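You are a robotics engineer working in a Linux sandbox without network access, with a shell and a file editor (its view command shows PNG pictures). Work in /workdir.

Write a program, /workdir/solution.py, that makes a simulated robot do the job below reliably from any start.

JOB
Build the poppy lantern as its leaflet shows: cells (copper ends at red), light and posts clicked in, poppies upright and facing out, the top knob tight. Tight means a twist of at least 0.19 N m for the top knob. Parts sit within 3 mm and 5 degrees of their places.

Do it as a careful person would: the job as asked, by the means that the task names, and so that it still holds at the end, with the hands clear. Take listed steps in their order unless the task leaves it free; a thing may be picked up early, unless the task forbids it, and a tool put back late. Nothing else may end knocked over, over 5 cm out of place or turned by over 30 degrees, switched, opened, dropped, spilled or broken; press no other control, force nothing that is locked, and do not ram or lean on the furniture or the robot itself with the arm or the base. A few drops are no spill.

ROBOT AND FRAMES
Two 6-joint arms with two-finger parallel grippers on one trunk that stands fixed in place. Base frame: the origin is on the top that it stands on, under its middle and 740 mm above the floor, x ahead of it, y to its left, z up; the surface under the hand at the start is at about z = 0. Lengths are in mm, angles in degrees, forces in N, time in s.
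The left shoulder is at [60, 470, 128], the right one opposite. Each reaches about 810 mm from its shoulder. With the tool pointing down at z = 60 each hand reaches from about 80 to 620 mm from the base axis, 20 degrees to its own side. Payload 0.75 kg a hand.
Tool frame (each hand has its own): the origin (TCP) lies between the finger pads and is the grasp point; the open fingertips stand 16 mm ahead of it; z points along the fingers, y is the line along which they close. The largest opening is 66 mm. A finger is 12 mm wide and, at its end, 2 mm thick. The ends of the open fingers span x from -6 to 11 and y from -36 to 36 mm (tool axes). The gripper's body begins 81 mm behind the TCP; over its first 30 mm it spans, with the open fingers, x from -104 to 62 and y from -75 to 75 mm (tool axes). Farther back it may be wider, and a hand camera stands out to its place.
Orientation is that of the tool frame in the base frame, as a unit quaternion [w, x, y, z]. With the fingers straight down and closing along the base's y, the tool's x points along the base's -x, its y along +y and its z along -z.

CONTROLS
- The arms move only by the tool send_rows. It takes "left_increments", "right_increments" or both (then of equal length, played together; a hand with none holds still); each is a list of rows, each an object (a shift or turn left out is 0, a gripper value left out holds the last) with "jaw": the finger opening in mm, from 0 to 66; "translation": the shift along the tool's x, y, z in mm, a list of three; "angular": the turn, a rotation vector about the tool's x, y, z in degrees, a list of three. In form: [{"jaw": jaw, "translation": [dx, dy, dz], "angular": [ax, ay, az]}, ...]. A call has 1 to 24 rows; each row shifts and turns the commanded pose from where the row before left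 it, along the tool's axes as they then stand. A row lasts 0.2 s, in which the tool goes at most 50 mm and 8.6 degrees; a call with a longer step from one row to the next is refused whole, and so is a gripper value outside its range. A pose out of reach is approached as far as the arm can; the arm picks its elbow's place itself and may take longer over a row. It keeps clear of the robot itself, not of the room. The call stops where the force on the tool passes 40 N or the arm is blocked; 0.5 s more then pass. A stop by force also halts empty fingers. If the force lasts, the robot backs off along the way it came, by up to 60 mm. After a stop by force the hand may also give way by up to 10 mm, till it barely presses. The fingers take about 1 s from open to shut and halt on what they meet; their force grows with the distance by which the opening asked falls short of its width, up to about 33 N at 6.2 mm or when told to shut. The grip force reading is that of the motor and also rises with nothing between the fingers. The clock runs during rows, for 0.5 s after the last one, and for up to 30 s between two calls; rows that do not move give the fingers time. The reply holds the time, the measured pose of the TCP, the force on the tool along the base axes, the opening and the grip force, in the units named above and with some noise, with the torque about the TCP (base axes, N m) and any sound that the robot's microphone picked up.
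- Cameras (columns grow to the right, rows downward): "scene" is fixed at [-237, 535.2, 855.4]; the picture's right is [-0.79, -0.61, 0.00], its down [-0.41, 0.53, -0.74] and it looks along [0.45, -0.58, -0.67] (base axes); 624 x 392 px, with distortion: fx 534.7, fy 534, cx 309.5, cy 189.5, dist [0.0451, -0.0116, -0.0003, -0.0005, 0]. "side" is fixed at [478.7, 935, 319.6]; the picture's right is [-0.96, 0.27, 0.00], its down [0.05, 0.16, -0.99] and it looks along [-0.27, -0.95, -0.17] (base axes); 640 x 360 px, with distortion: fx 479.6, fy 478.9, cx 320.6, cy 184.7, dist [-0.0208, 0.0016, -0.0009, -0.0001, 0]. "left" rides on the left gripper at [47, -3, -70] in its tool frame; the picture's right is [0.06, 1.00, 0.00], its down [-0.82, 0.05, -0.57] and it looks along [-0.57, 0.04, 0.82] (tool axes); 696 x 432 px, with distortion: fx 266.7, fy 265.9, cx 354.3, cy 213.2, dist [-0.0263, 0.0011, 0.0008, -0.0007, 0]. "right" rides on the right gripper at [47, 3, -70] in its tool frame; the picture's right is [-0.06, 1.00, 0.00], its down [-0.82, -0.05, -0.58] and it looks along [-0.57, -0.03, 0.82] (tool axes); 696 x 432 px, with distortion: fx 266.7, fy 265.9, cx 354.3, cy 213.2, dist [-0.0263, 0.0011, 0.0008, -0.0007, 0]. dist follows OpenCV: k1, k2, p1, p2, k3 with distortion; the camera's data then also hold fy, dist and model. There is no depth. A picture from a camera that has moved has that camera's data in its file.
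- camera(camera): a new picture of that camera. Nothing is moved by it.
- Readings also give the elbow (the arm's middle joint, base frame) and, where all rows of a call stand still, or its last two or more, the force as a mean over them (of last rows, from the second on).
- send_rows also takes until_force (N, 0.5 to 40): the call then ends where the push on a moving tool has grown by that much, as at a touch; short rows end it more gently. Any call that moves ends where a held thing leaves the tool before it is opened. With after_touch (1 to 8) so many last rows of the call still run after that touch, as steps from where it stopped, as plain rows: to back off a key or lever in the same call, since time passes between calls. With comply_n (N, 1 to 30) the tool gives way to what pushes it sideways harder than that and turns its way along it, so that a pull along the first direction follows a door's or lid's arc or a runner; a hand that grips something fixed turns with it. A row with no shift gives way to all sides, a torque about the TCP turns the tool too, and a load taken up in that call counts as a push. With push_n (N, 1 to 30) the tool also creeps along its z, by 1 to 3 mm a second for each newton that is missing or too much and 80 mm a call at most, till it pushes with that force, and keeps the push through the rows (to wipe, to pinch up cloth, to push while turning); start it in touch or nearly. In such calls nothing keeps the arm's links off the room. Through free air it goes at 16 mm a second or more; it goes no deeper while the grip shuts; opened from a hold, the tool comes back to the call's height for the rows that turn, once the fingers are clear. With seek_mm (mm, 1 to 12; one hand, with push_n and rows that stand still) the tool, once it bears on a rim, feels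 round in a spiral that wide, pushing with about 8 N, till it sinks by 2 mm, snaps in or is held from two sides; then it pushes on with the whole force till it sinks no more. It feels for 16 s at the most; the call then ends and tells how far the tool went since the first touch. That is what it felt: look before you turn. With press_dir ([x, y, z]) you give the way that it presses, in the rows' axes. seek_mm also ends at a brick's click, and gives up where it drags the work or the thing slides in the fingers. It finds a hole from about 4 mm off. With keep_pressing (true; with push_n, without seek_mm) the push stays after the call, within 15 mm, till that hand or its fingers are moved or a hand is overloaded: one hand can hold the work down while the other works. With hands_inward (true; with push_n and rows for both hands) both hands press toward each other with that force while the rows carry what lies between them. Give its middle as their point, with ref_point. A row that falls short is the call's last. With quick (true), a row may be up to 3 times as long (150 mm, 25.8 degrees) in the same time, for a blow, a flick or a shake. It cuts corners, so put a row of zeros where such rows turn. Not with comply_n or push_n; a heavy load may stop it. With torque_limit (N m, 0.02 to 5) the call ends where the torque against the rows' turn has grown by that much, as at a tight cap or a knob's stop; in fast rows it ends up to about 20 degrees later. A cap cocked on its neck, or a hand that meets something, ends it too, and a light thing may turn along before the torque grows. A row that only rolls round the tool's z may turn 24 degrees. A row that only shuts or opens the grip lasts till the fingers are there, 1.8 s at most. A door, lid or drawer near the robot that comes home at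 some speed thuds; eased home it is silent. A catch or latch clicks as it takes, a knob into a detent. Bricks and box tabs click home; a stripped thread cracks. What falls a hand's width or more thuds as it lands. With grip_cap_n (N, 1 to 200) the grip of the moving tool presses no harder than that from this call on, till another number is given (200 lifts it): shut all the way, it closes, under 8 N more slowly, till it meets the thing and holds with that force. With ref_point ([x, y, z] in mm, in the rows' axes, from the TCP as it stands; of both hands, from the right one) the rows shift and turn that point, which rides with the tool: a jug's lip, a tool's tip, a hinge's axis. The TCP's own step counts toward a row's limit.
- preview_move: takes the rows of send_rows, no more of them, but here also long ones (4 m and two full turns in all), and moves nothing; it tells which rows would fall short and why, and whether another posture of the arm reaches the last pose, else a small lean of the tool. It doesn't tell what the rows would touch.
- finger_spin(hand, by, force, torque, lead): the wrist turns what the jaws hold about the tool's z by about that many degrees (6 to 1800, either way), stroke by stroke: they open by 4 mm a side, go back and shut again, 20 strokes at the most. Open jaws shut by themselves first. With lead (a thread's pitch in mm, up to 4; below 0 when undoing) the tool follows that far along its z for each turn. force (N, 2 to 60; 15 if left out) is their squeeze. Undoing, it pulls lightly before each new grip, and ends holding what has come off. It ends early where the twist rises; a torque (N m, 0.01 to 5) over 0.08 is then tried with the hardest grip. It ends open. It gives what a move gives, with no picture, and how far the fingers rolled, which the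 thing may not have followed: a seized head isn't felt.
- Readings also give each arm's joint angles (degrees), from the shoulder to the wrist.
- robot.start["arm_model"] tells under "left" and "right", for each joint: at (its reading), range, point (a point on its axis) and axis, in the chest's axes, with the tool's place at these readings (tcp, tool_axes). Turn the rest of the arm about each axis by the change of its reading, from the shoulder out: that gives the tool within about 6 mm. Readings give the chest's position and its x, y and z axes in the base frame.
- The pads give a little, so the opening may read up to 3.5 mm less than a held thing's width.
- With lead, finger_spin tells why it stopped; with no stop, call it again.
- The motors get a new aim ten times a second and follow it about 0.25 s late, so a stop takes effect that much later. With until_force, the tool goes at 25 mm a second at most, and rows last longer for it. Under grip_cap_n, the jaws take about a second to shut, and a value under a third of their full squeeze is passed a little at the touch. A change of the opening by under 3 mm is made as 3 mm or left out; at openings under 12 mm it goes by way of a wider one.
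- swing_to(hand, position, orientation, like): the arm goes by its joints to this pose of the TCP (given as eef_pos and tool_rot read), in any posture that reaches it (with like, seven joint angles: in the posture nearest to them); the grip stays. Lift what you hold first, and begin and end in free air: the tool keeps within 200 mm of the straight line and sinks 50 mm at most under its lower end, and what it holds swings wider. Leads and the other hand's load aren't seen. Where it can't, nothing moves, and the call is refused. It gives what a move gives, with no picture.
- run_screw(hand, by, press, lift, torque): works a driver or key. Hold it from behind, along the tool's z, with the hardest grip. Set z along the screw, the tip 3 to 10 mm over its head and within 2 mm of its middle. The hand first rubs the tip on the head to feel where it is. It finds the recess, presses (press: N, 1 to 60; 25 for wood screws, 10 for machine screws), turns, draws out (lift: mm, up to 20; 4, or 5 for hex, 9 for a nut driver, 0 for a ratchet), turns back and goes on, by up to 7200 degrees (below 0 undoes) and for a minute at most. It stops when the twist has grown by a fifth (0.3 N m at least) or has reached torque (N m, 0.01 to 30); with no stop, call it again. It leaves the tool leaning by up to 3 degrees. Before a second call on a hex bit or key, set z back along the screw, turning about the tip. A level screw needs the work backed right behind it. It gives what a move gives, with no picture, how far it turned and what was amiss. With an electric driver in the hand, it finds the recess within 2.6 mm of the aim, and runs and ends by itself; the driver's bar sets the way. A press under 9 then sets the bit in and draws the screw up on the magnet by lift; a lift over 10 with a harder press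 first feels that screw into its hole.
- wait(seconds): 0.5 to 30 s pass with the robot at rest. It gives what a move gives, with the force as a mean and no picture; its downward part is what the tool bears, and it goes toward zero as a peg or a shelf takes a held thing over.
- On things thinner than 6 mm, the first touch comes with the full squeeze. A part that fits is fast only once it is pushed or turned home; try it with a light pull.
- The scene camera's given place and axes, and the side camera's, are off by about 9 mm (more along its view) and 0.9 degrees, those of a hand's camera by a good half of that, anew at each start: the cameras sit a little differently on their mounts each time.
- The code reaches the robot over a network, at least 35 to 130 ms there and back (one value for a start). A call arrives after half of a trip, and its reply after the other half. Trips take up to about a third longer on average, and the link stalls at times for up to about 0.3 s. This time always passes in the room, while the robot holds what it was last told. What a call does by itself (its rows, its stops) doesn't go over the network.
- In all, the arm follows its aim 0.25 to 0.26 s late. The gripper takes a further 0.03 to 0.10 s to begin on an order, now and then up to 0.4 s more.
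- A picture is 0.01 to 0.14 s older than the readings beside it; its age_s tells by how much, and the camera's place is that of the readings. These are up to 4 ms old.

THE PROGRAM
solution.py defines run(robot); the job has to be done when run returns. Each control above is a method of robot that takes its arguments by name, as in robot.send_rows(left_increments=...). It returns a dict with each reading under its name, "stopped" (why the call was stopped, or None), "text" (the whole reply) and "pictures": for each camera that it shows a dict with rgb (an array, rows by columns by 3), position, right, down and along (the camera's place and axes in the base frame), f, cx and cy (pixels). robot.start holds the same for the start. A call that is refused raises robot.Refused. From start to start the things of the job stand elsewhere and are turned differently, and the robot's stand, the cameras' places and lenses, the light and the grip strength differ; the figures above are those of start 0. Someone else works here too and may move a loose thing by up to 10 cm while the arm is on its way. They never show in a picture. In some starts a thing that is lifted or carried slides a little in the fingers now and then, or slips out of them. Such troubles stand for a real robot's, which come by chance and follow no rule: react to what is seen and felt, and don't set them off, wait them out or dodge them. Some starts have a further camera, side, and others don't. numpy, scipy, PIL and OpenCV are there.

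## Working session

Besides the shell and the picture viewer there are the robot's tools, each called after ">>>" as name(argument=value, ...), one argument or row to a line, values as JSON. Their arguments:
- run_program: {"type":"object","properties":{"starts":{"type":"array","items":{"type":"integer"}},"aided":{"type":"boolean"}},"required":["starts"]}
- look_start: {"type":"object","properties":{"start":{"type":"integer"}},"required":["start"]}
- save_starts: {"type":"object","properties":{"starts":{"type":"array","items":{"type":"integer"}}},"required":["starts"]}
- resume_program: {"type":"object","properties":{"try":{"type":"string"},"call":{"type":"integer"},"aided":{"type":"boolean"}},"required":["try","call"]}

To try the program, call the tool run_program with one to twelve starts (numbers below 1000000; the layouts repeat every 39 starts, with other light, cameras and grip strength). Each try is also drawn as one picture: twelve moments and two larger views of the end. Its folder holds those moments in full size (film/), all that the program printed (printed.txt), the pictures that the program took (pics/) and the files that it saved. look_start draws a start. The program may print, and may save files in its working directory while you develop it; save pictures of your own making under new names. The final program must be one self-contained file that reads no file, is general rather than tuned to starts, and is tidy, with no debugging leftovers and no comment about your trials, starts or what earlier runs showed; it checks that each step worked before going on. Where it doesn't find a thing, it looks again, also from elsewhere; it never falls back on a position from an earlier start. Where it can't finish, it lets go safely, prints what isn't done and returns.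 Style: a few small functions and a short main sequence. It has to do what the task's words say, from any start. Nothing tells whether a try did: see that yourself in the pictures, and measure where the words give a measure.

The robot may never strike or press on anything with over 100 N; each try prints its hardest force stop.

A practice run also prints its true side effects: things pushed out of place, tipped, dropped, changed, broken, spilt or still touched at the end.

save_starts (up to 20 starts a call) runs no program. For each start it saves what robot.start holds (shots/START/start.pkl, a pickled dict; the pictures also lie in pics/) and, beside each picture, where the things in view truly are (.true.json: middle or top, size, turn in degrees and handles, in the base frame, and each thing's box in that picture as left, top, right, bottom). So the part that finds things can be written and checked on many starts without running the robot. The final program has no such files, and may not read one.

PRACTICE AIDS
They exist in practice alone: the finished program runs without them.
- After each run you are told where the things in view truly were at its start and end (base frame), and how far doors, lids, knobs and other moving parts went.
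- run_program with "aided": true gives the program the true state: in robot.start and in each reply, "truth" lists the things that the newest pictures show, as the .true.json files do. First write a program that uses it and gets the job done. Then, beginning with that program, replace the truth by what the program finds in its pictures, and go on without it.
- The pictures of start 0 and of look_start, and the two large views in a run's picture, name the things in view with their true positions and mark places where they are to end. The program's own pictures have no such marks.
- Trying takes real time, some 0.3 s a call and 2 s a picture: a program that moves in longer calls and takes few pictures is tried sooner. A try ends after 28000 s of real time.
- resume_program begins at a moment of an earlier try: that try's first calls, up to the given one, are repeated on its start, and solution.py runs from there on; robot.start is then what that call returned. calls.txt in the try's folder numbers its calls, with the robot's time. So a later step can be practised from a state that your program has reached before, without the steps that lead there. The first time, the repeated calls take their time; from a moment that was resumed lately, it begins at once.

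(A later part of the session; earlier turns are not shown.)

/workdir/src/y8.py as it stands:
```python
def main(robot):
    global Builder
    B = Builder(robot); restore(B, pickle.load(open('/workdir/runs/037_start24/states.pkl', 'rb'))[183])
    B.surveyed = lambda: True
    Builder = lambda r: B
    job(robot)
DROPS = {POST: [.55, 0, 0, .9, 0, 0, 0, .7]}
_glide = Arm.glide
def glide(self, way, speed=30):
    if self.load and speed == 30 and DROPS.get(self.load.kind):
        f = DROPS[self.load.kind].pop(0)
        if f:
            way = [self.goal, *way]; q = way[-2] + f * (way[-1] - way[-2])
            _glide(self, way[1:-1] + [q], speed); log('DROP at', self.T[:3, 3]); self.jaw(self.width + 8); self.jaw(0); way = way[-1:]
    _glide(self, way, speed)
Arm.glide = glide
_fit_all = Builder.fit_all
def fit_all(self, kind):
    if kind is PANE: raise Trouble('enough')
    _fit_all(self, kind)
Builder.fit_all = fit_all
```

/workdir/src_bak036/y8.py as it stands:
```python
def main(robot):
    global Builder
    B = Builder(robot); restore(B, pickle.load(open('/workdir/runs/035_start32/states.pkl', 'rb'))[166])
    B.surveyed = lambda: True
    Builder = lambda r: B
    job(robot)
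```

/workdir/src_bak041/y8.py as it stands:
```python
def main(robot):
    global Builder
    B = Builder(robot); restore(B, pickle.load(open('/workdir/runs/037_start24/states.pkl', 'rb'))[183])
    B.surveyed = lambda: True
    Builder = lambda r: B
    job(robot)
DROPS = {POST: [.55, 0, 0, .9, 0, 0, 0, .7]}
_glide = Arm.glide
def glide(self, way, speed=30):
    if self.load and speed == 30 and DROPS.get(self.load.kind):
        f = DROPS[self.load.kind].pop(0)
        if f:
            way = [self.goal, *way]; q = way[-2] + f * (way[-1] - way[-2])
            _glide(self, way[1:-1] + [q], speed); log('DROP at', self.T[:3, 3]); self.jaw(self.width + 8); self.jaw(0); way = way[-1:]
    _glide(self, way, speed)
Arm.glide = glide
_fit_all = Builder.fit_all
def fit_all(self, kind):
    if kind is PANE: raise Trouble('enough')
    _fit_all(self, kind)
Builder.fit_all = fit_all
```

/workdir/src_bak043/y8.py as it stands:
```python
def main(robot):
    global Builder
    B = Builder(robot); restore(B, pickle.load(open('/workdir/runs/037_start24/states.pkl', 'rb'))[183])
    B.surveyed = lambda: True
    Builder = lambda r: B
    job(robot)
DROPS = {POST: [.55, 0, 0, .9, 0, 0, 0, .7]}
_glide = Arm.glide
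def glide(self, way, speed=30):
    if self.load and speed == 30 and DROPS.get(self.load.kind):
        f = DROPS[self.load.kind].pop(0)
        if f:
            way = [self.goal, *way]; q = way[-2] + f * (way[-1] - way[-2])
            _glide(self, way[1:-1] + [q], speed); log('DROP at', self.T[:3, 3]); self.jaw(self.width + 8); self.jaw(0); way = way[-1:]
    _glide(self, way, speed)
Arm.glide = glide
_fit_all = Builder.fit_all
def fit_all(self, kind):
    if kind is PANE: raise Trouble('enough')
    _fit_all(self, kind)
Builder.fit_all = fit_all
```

```bash
cd /workdir; ls; cat build.sh; cat res.sh; wc -l src/*
```

```text
build.sh
dev.py
dev_old.py
dims.py
dry.py
ed.py
final.py
final_v1.py
fit.py
geo.py
kin.py
lay.py
mont.py
p1.py
p2.py
p3.py
p4.py
p5.py
p6.py
pics
plot.py
pr.sh
res.sh
runs
shots
show.py
solution.py
src
src_bak019
src_bak024
src_bak025
src_bak031
src_bak035
src_bak036
src_bak041
src_bak043
start0
sv.py
t1.py
t10.py
t11.py
t12.py
t13.py
t14.py
t15.py
t16.py
t17.py
t18.py
t19.py
t2.py
t20.py
t21.py
t22.py
t23.py
t24.py
t25.py
t26.py
t27.py
t28.py
t28o.py
t29.py
t3.py
t30.py
t31.py
t32.py
t33.py
t34.py
t35.py
t36.py
t37.py
t38.py
t39.py
t4.py
t40.py
t41.py
t42.py
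t43.py
t44.py
t45.py
t46.py
t47.py
t48.py
t49.py
t5.py
t50.py
t51.py
t52.py
t53.py
t54.py
t55.py
t56.py
t57.py
t58.py
t59.py
t6.py
t60.py
t61.py
t62.py
t63.py
t64.py
t65.py
t66.py
t67.py
t68.py
t69.py
t7.py
t70.py
t71.py
t72.py
t73.py
t74.py
t75.py
t76.py
t77.py
t78.py
t79.py
t8.py
t80.py
t81.py
t82.py
t83.py
t9.py
t90.py
t91.py
t92.py
t93.py
t94.py
v
xarm.py
xrun.py
zs.sh
#!/bin/bash
# build.sh y3  => dev build with that main
cd /workdir; cat src/[a-w]_*.py src/x_dev.py src/$1.py > solution.py; python -c "import solution"
#!/bin/bash
# res.sh RUN CALL [extra.py] : build a dev program that goes on with the job from that checkpoint
cd /workdir; cat > src/y8.py <<F
def main(robot):
    global Builder
    B = Builder(robot); restore(B, pickle.load(open('/workdir/runs/$1/states.pkl', 'rb'))[$2])
    B.surveyed = lambda: True
    Builder = lambda r: B
    job(robot)
F
[ -n "$3" ] && cat $3 >> src/y8.py
./build.sh y8
    75 src/a_math.py
   204 src/b_arm.py
   190 src/c_shapes.py
   128 src/d_space.py
     6 src/e1.txt
     6 src/e2.txt
    15 src/e3.txt
   178 src/e_vision.py
   173 src/f_find.py
    61 src/g_calibrate.py
   266 src/h_bench.py
   172 src/i_plan.py
   421 src/j_build.py
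    58 src/x1.py
    48 src/x2.py
    54 src/x_dev.py
    65 src/y3.py
     1 src/y4.py
    22 src/y5.py
    14 src/y6.py
    23 src/y7.py
    21 src/y8.py
    24 src/y9.py
  2225 total
```

```bash
cd /workdir; cat src/j_build.py
```

```text
# ---------------------------------------------------------------- handling

TIGHT = .36  # the wrist's reading, friction included, at which the knob's twist is well over 0.19 N m
CLICKING = CELL, STICK, POST
FAST = *CLICKING, KNOB  # these hold fast once they are in
SLIDES = [[shift(*FINGERTIP) @ shift(x, 0, z) @ turn('y', angle) @ inv(shift(*FINGERTIP))
           for x, z, angle in block((-9, -3, 3, 9), (-10, -4, 2, 8, 14), angles)]
          for angles in (range(-45, 46, 9), [*range(-90, -53, 9), *range(54, 91, 9)])]


def state(arm, ref):  #dev
    r = arm.reply; h = arm.hand  #dev
    return untwist(arm.T @ inv(ref))[3:], arm.T[:3, 3] - ref[:3, 3], 'F', np.array(r[h + '_wrist_force']), 'w', arm.width, r[h + '_gripper_force']  #dev


def holds(arm, kind):
    return arm.width > PARTS[kind].width / 3


def shut(arm, kind):
    arm.jaw(0)
    if not holds(arm, kind) or arm.width > PARTS[kind].width + 2:
        raise Trouble(f'the fingers missed the {kind.name}')


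def righted(thing):
    """The pose of a thing once it no longer leans in its seat."""
    if not thing.seat or not thing.seat.carrier:
        return thing.T
    return thing.T @ twist(np.r_[0, 0, 0, np.degrees(np.cross(UP, thing.seat.T[:3, 2] @ thing.T[:3, :3]))])


def leeway(thing):
    """The ways in which a thing may have shifted between the flat pads, as twists in its own frame."""
    pads = inv(thing.grip) @ shift(*FINGERTIP)
    slides = [untwist(pads @ twist(v) @ inv(pads)) for v in np.diag([2, .2, 2, .3, 2.5, .3])]
    return np.array(slides + [(0, 0, 0, 0, 0, PARTS[thing.kind].spin)])


def fit_grip(thing, views, blockers):
    """The fit of a held thing, which may have slid far in the fingers; the hand's own picture is the last."""
    kind, tool, ways = thing.kind, views[-1].tool, leeway(thing)
    guesses = [tool @ thing.grip @ turn('z', spin) for spin in ((-16, -8, 0, 8, 16) if PARTS[kind].spin else (0,))]
    fit = best_fit(kind, guesses, ways, views, blockers, shaken=1 + 3 // len(guesses), slack=.15)
    log('  grip', fit.score, fit.seen, untwist(inv(tool @ thing.grip) @ fit.T))  #dev
    for enough, slides in zip((1 if len(views) > 1 else .6, .53), SLIDES):
        if fit.score < enough:
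            slid = [tool @ slide @ thing.grip for slide in slides]
            wide = wide_fit(kind, slid, 1.3 * ways, views, blockers, 10, slack=.15)
            if wide.merit > 1.1 * fit.merit: log('  slid?', enough, wide.score, wide.seen, untwist(inv(tool @ thing.grip) @ wide.T))  #dev
            fit = wide if wide.merit > 1.1 * fit.merit else fit
    return Fit(kind, fit.T, np.full(6, .6), views, blockers, (2.5, 2.5), .15)


def hook_cell(arm, T, copper):
    """Dips the cell's blue end in and draws it to its contact, so that the copper end clears its own.

    copper is the level direction of the copper end; returns the tool pose to go down to.
    """
    arm.plumb(shift(*copper) @ T, 10)
    along = 1
    for _ in range(3):
        gap = (arm.T - T)[:3, 3] @ copper + 1
        if gap > 0:
            along -= min(3, gap + .7)
            arm.plumb(shift(*along * copper) @ T, 10)
        log('  hook', gap, along, *state(arm, T))  #dev
    return shift(*along * copper) @ T


def lower(arm, T, start, clicks=False):
    """Goes down step by step from that height over the tool pose T, till the load clicks or is borne."""
    z, arm.clicked = start, False
    while not arm.clicked and arm.height(T) > (-4 if clicks else -9) and arm.height(T) - z < 20:
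        z -= 10 if 15 < z < start - 17 else 3
        arm.plumb(T, z)
        log('  z', z, *state(arm, T))  #dev
        height = arm.height(T)
        if arm.support > (27 if clicks and height < 7.5 else 17 if 8 < height < start - 17 else 11):
            break


def push_home(arm, T, start, in_lantern):
    """Lowers the load into its seat, which the tool pose T stands for; tells whether it got there."""
    press, clicks = PARTS[arm.load.kind].press * in_lantern, arm.load.kind in CLICKING and in_lantern
    lower(arm, T, start, clicks)
    for _ in range(2):
        if press and not arm.clicked and arm.height(T) > (-4 if clicks else 3.5):
            if not arm.adrift:
                arm.plumb(T, arm.height(T) - 1.5)
            sank = arm.feel(press)
            log('  seek', *state(arm, T), sank)  #dev
            if not sank and not clicks:
                return False
    if not arm.adrift:
        arm.plumb(T, arm.height(T) - 1)
    return arm.clicked if clicks else -9 < arm.height(T) < 3.5


def let_go(arm, T, width):
    """Opens the fingers and draws them straight up from the tool pose T, at their present roll."""
    arm.jaw(width)
    log('  open', *state(arm, T))  #dev
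    arm.rise(T @ turn('z', arm.q[5] - inverse(arm.hand, T)[5]), HOVER)


def twist_tight(arm):
    """Turns the held knob down its stud, stroke by stroke, till it is tight."""
    for _ in range(16):
        while arm.q[5] < 128:
            arm.roll(22 if arm.torque < .13 else 4)
            if arm.torque > .1: log('  roll', arm.q[5], arm.goal[5] - arm.q[5], arm.torque, arm.width, arm.support)  #dev
            if arm.torque >= TIGHT:
                arm.roll(-2)
                return
        arm.jaw(PARTS[KNOB].opening)
        arm.roll(-270)
        shut(arm, KNOB)
        log('  stroke', arm.T[:3, 3], arm.width, arm.support)  #dev
    raise Trouble('the knob does not get tight')


class Builder(Bench):
    """Takes parts to their seats."""
    tight = False

    def see(self, thing, views, scale=1.):
        if not self.locate(thing, views, scale):
            keep('lost', views, [thing])  #dev
            if thing.kind in COUNTS:
                self.things.remove(thing)
            raise Trouble(f'the {thing.kind.name} is not where it was')

    def approach(self, arm, thing, G, opening):
        """Brings the fingers over a thing; returns the tool's pose for the grasp G, or None to plan anew."""
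        part, before = PARTS[thing.kind], thing.T
        G = inv(topside(thing)) @ G
        arm.jaw(opening)
        if not self.go(arm, shift(z=HOVER) @ thing.T @ topside(thing) @ G, HOVER):
            return None
        views = [arm.look()]
        if thing.seat and thing.seat.carrier:
            self.locate(thing.seat.carrier, views)
        self.see(thing, views)
        if thing.kind in (CELL, PANE, STICK): log('  facing', facing(thing, views, self.besides(thing)))  #dev
        thing.orient(facing(thing, views, self.besides(thing)))
        if apart(before, thing.T, 12, 25 if thing.kind is STICK else 15):
            return None
        arm.settle(shift(z=part.dip) @ thing.T @ topside(thing) @ G, FINGERTIP, .8)
        self.see(thing, views + [arm.look()], .5)
        keep('pick', views + [arm.view], [thing])  #dev
        return thing.T @ topside(thing) @ G

    def pick(self, arm, thing, G):
        T = self.approach(arm, thing, G, PARTS[thing.kind].opening)
        if T is not None:
            arm.plumb(T, 0, 5)
            log('  down', *state(arm, T))  #dev
            shut(arm, thing.kind)
            log('  shut', *state(arm, T))  #dev
            self.things.remove(thing)
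            centred = T @ twist(untwist(inv(T) @ arm.T) * (1, 0, 1, 0, 1, 0))
            arm.load, thing.grip = thing, inv(centred) @ thing.T
            self.lift(arm, righted(thing) @ inv(thing.T) @ T)

    def lift(self, arm, T):
        """Draws the load straight out of its seat, and puts it back if the carrier hangs on."""
        thing, seat, before = arm.load, arm.load.seat or Seat(None, arm.load.T), righted(arm.load)
        thing.seat = None
        if seat.carrier:
            arm.plumb(T, 0)
            log('  right', *state(arm, T))  #dev
        arm.rise(T, seat.depth + 30)
        log('  up', *state(arm, shift(z=seat.depth + 30) @ T))  #dev
        views = [arm.look()]
        self.check_grip(arm, views)
        if seat.carrier and self.came_along(seat.carrier, before, arm.T @ inv(T) @ before, views):
            lower(arm, T, seat.depth + 30)
            self.release(arm, T, seat)
            raise Trouble(f'the {seat.on.name} hung on to the {thing.kind.name}')

    def came_along(self, carrier, before, after, views):
        """Whether a carrier went with a thing from one pose to another; if not, corrects its place."""
        shape, hanging = self.shape(carrier), [after @ tilt @ inv(before) for tilt in turns('y', range(-6, 7, 3))]
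        along = best_fit(shape, [move @ carrier.T for move in hanging], (3, 3, 3, 1, 2, 2), views, shaken=1)
        log('  along', along.score, along.seen)  #dev
        if along.score > max(.56, Fit(shape, carrier.T, FAR, views, self.blockers(carrier)).score):
            return True
        self.locate(carrier, views)
        return False

    def check_grip(self, arm, views):
        """Finds how the load sits in the hand, whose own picture is the last; tells whether it was seen."""
        thing = arm.load
        if not holds(arm, thing.kind):
            raise Trouble(f'the {thing.kind.name} has slipped out')
        fit = fit_grip(thing, views, self.blockers(thing))
        log('  fine', fit.score, fit.seen, untwist(inv(views[-1].tool @ thing.grip) @ fit.T))  #dev
        thing.T = views[-1].tool @ thing.grip
        if fit.score > .55:
            thing.T, thing.grip = fit.T, inv(views[-1].tool) @ fit.T
            if thing.kind in (CELL, PANE, STICK): log('  facing', facing(thing, views, self.blockers(thing)))  #dev
            thing.orient(facing(thing, views, self.blockers(thing)))
        keep('grip', views, [Thing(thing.kind, fit.T)])  #dev
        return fit.score > .55

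    def watch(self, arm, seat):
        """The other arm's picture of the load and its seat, from where it tells most, if that arm gets near enough."""
        other, load = self.other(arm), arm.load
        subjects = [(load.kind, arm.T @ load.grip, leeway(load), self.blockers(load, other)),
                    (self.shape(seat.carrier), seat.carrier.T, FLAT, self.blockers(seat.carrier, other))]

        def worth(T, q):
            of_load, of_carrier = (other.view.moved(T).worth(*subject) for subject in subjects)
            return 2 * of_load + of_carrier - travel(q, other.q) / 100

        point = apply(seat.T, (0, 0, seat.depth + 24))
        choice = self.viewpoints(other, point, 50, (190, 330), (40, 80), (10, 35), seat.depth + 30)
        for T, _ in sorted(choice, key=lambda c: -worth(*c))[:4]:
            if self.reach(other, T):
                return [other.peek()]
        return []

    def sight(self, arm, seat):
        """Measures the seat's carrier and the load in the same pictures; tells whether the load was seen."""
        carrier, thing = seat.carrier, arm.load
        views = self.watch(arm, seat) + [arm.look()]
        keep('sight', views, [carrier, *self.riders(carrier)])  #dev
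        self.see(carrier, views)
        shape, blockers = self.shape(carrier), self.blockers(carrier)
        anchored = [view.anchor(shape, carrier.T, blockers) for view in views]
        if anchored[-1] or len(views) == 1:
            return self.check_grip(arm, views)
        # The load hides the carrier from its own hand's camera; only the other one shows both.
        seen = self.check_grip(arm, views[-1:])
        fit = best_fit(thing.kind, [thing.T], (2, 2, 2, .6, .6, .6), views[:1], self.blockers(thing), 8, slack=.3)
        log('  watched', fit.score, fit.seen, untwist(inv(thing.T) @ fit.T))  #dev
        thing.T = fit.T if fit.score > .55 else thing.T
        return seen and fit.score > .55

    def over_roof(self, arm):
        """How high the tool stands over the roof, by the hand's own picture."""
        roof, = self.of_kind(ROOF)
        guesses = [shift(z=z) @ roof.T for z in (0, 3, 6)]
        fit = best_fit(ROOF, guesses, (2, 2, 2, 1, 1, 1), [arm.look()], shaken=2, slack=.01)
        log('  roof', fit.score, fit.seen, untwist(inv(roof.T) @ fit.T), arm.height(fit.T))  #dev
        keep('roof', [arm.view], [Thing(ROOF, fit.T)])  #dev
        return arm.height(fit.T)

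    def caught(self, arm, T):
        """Tells by a light pull whether the held knob has caught its thread: then the roof comes along."""
        low, before = arm.height(T), self.over_roof(arm)
        for z in np.arange(low, low + 16, 2):
            arm.plumb(T, z)
            log('  pull', z, *state(arm, T))  #dev
            if arm.height(T) > low + 3:
                break
        if self.over_roof(arm) - before > (arm.height(T) - low) / 2:
            return False
        lower(arm, T, z)
        return True

    def set_down(self, arm, seat, twin, planned):
        """Lowers the load onto the table; returns the tool's pose there, or None if the load has slid."""
        self.check_grip(arm, [arm.look()])
        T = seat.T @ twin @ inv(arm.load.grip)
        if apart(planned, T, 12, 6):
            log('REPLAN')  #dev
            return None
        arm.settle(shift(z=seat.depth) @ T, FINGERTIP, 2)
        lower(arm, T, seat.depth)
        return T

    def insert(self, arm, seat, twin, planned):
        """Tries to put the load into a seat on a carrier; returns the tool's pose there, or None."""
        thing, seen = arm.load, self.sight(arm, seat)
        grip = inv(arm.T) @ thing.T  # with the arm's present error in it
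        T = shift(*self.rng.uniform(-.8, .8, 2) * (len(thing.misses) > 1)) @ seat.T @ twin @ inv(grip)
        if not seen and len(thing.misses) < 3 or apart(planned, T, 12, 6):
            log('REPLAN')  #dev
            return None
        start, copper = seat.depth + 2.5, seat.T[:3, 0] * (1, 1, 0) * (thing.kind is CELL)
        arm.settle(shift(*copper + start * UP) @ T, apply(grip, (0, 0, thing.kind.bottom)), .4)
        if thing.kind is CELL:
            T, start = hook_cell(arm, T, copper), 10
        seated = push_home(arm, T, start, seat.on is BASE)
        if self.caught(arm, T) if thing.kind is KNOB else seated:
            return T
        log('BLOCKED')  #dev
        keep('blocked', [self.other(arm).look(), arm.look()], [Thing(thing.kind, arm.T @ thing.grip), seat.carrier])  #dev
        arm.rise(T, seat.depth + 25)
        return None

    def release(self, arm, T, seat):
        thing, arm.load = arm.load, None
        thing.grip, thing.T, thing.seat, thing.misses = None, seat.T, seat, []
        thing.hops, thing.front = thing.hops + 1, 0 if thing.kind is STICK else thing.front  # the stick may roll
        self.things.append(thing)
        let_go(arm, T, PARTS[thing.kind].opening)

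    def place(self, arm, seat, twin):
        """Tries to put the load into a seat; tells whether it has let go of it there."""
        thing, planned = arm.load, seat.T @ twin @ inv(arm.load.grip)
        if not self.go(arm, shift(z=seat.depth + 25) @ planned, seat.depth + 30):
            return False
        thing.misses.append(seat.T[:3, 3])
        T = (self.insert if seat.carrier else self.set_down)(arm, seat, twin, planned)
        if T is not None:
            thing.home = seat.on is BASE and thing.kind in FAST
            self.release(arm, T, seat)
        return T is not None

    def sits(self, arm, thing):
        """Tells by new pictures whether a part that has no click lies right in its seat."""
        views = [self.other(arm).look(), arm.look()]
        self.locate(thing.seat.carrier, views)
        if not self.locate(thing, views):
            self.see(thing, self.inspect(arm, thing, 3))
        log('  placed', 1, 1, untwist(inv(thing.seat.T) @ thing.T))  #dev
        keep('placed', views, [thing, *self.of_kind(BASE)])  #dev
        return not apart(thing.seat.T, thing.T, 3.5, 4)

    def advance(self, kind):
        """Moves one part of a kind on: into the lantern, or to a place where it can be grasped better."""
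        held = [arm.load for arm in self.arms if arm.load]
        loose = sorted((t for t in self.of_kind(kind) if not t.home), key=lambda t: norm(t.middle - SHOULDER['right']))
        if not held + loose:
            raise Trouble(f'a {kind.name} was not found')
        self.last = thing = min(held + loose, key=lambda t: t is not self.last and t not in held)
        seats = self.empty_seats(kind, (BASE,), thing)
        arm, G, seat, twin = Planner(self, thing).plan(seats, [t for t in loose if t is not thing and kind is PANE])
        if not held:
            log('PICK', thing.kind.name, arm.hand, 'lean', np.degrees(np.arccos(-(thing.T @ G)[2, 2])), seat in seats, 'call', self.robot.n)  #dev
            self.pick(arm, thing, G)
        elif log('PLACE lean', np.degrees(np.arccos(-(seat.T @ twin @ inv(thing.grip))[2, 2])), seat in seats, 'call', self.robot.n): pass  #dev
        elif self.place(arm, seat, twin) and seat in seats and kind not in FAST and self.sits(arm, thing):
            thing.home, thing.T = True, seat.T

    def tighten(self):
        """Grasps the knob on its stud along its axis and turns it tight."""
        if self.missing(KNOB):
            return self.advance(KNOB)
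        knob, = self.of_kind(KNOB)
        planner = Planner(self, knob)
        options = planner.options(knob.T, 0, [(arm, k) for arm, k in planner.holds if planner.grasps[k][2, 2] < -.99])
        if not options:
            raise Trouble('no grasp takes the knob')
        (arm, k), (_, twin) = min(options.items(), key=lambda option: option[1][0])
        log('PICK', 'tighten', arm.hand, 'lean', 0, True, 'call', self.robot.n)  #dev
        self.retire(self.other(arm))
        T = self.approach(arm, knob, twin @ planner.grasps[k], OPEN)
        if T is not None:
            arm.settle(T, FINGERTIP, .8)
            shut(arm, KNOB)
            log('  shut', *state(arm, T))  #dev
            twist_tight(arm)
            let_go(arm, T, OPEN)
            views = [arm.look()]
            self.see(knob.seat.carrier, views)
            self.see(knob, views)
            log('KNOB', untwist(inv(knob.seat.T) @ knob.T))  #dev
            self.tight = (knob.T - knob.seat.T)[2, 3] < -3

    def back_off(self):
        """Opens the hands that have no load, and lifts both."""
        for arm in self.arms:
            arm.note(self.robot.wait(seconds=1))
            arm.load = arm.load if arm.load and holds(arm, arm.load.kind) else None
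            if not arm.load and arm.width < 35:
                arm.jaw(arm.width + 11)
            arm.rise(arm.T, Space(arm, self.things).headroom(hand_balls(arm.width, arm.load)))

    def persist(self, step, done, limit):
        """Repeats a step till it is done; after a setback, first finds out how things stand."""
        unsure, self.setbacks = False, 0
        for _ in range(limit):
            try:
                if unsure:
                    self.back_off()
                    self.survey()
                    unsure = False
                if done():
                    return
                checkpoint(self)  #dev
                step()
            except (Trouble, ValueError, self.robot.Refused) as trouble:
                print(f'Setback: {trouble}.')
                if isinstance(trouble, ValueError): traceback.print_exc(file=sys.stdout)  #dev
                unsure, self.setbacks = True, self.setbacks + 1
                if self.setbacks > 9:
                    break
        raise Trouble('too many tries have failed')

    def fit_all(self, kind):
        self.persist(lambda: self.advance(kind), lambda: not self.missing(kind), 8 * COUNTS[kind] + 24)

    def put_away(self):
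        """Sets down what a hand still holds."""
        for arm in self.arms:
            if arm.load:
                planner = Planner(self, arm.load)
                self.place(arm, *planner.plan(planner.spots())[2:])


def run(robot):
    builder = Builder(robot)
    try:
        builder.persist(builder.survey, builder.surveyed, 8)
        for kind in COUNTS:
            builder.fit_all(kind)
        builder.persist(builder.tighten, lambda: builder.tight, 16)
    except (Trouble, robot.Refused) as trouble:
        print(f'Giving up: {trouble}.')
    try:
        builder.persist(builder.put_away, lambda: not any(arm.load for arm in builder.arms), 6)
        builder.park()
    except (Trouble, robot.Refused) as trouble:
        print(f'The hands may not be clear: {trouble}.')
    undone = [f'{builder.missing(kind)} {kind.name} not fitted' for kind in COUNTS if builder.missing(kind)]
    undone += [] if builder.tight else ['knob not tight']
    print('Not done: ' + ', '.join(undone) + '.' if undone else 'Done: the lantern is built.')
```

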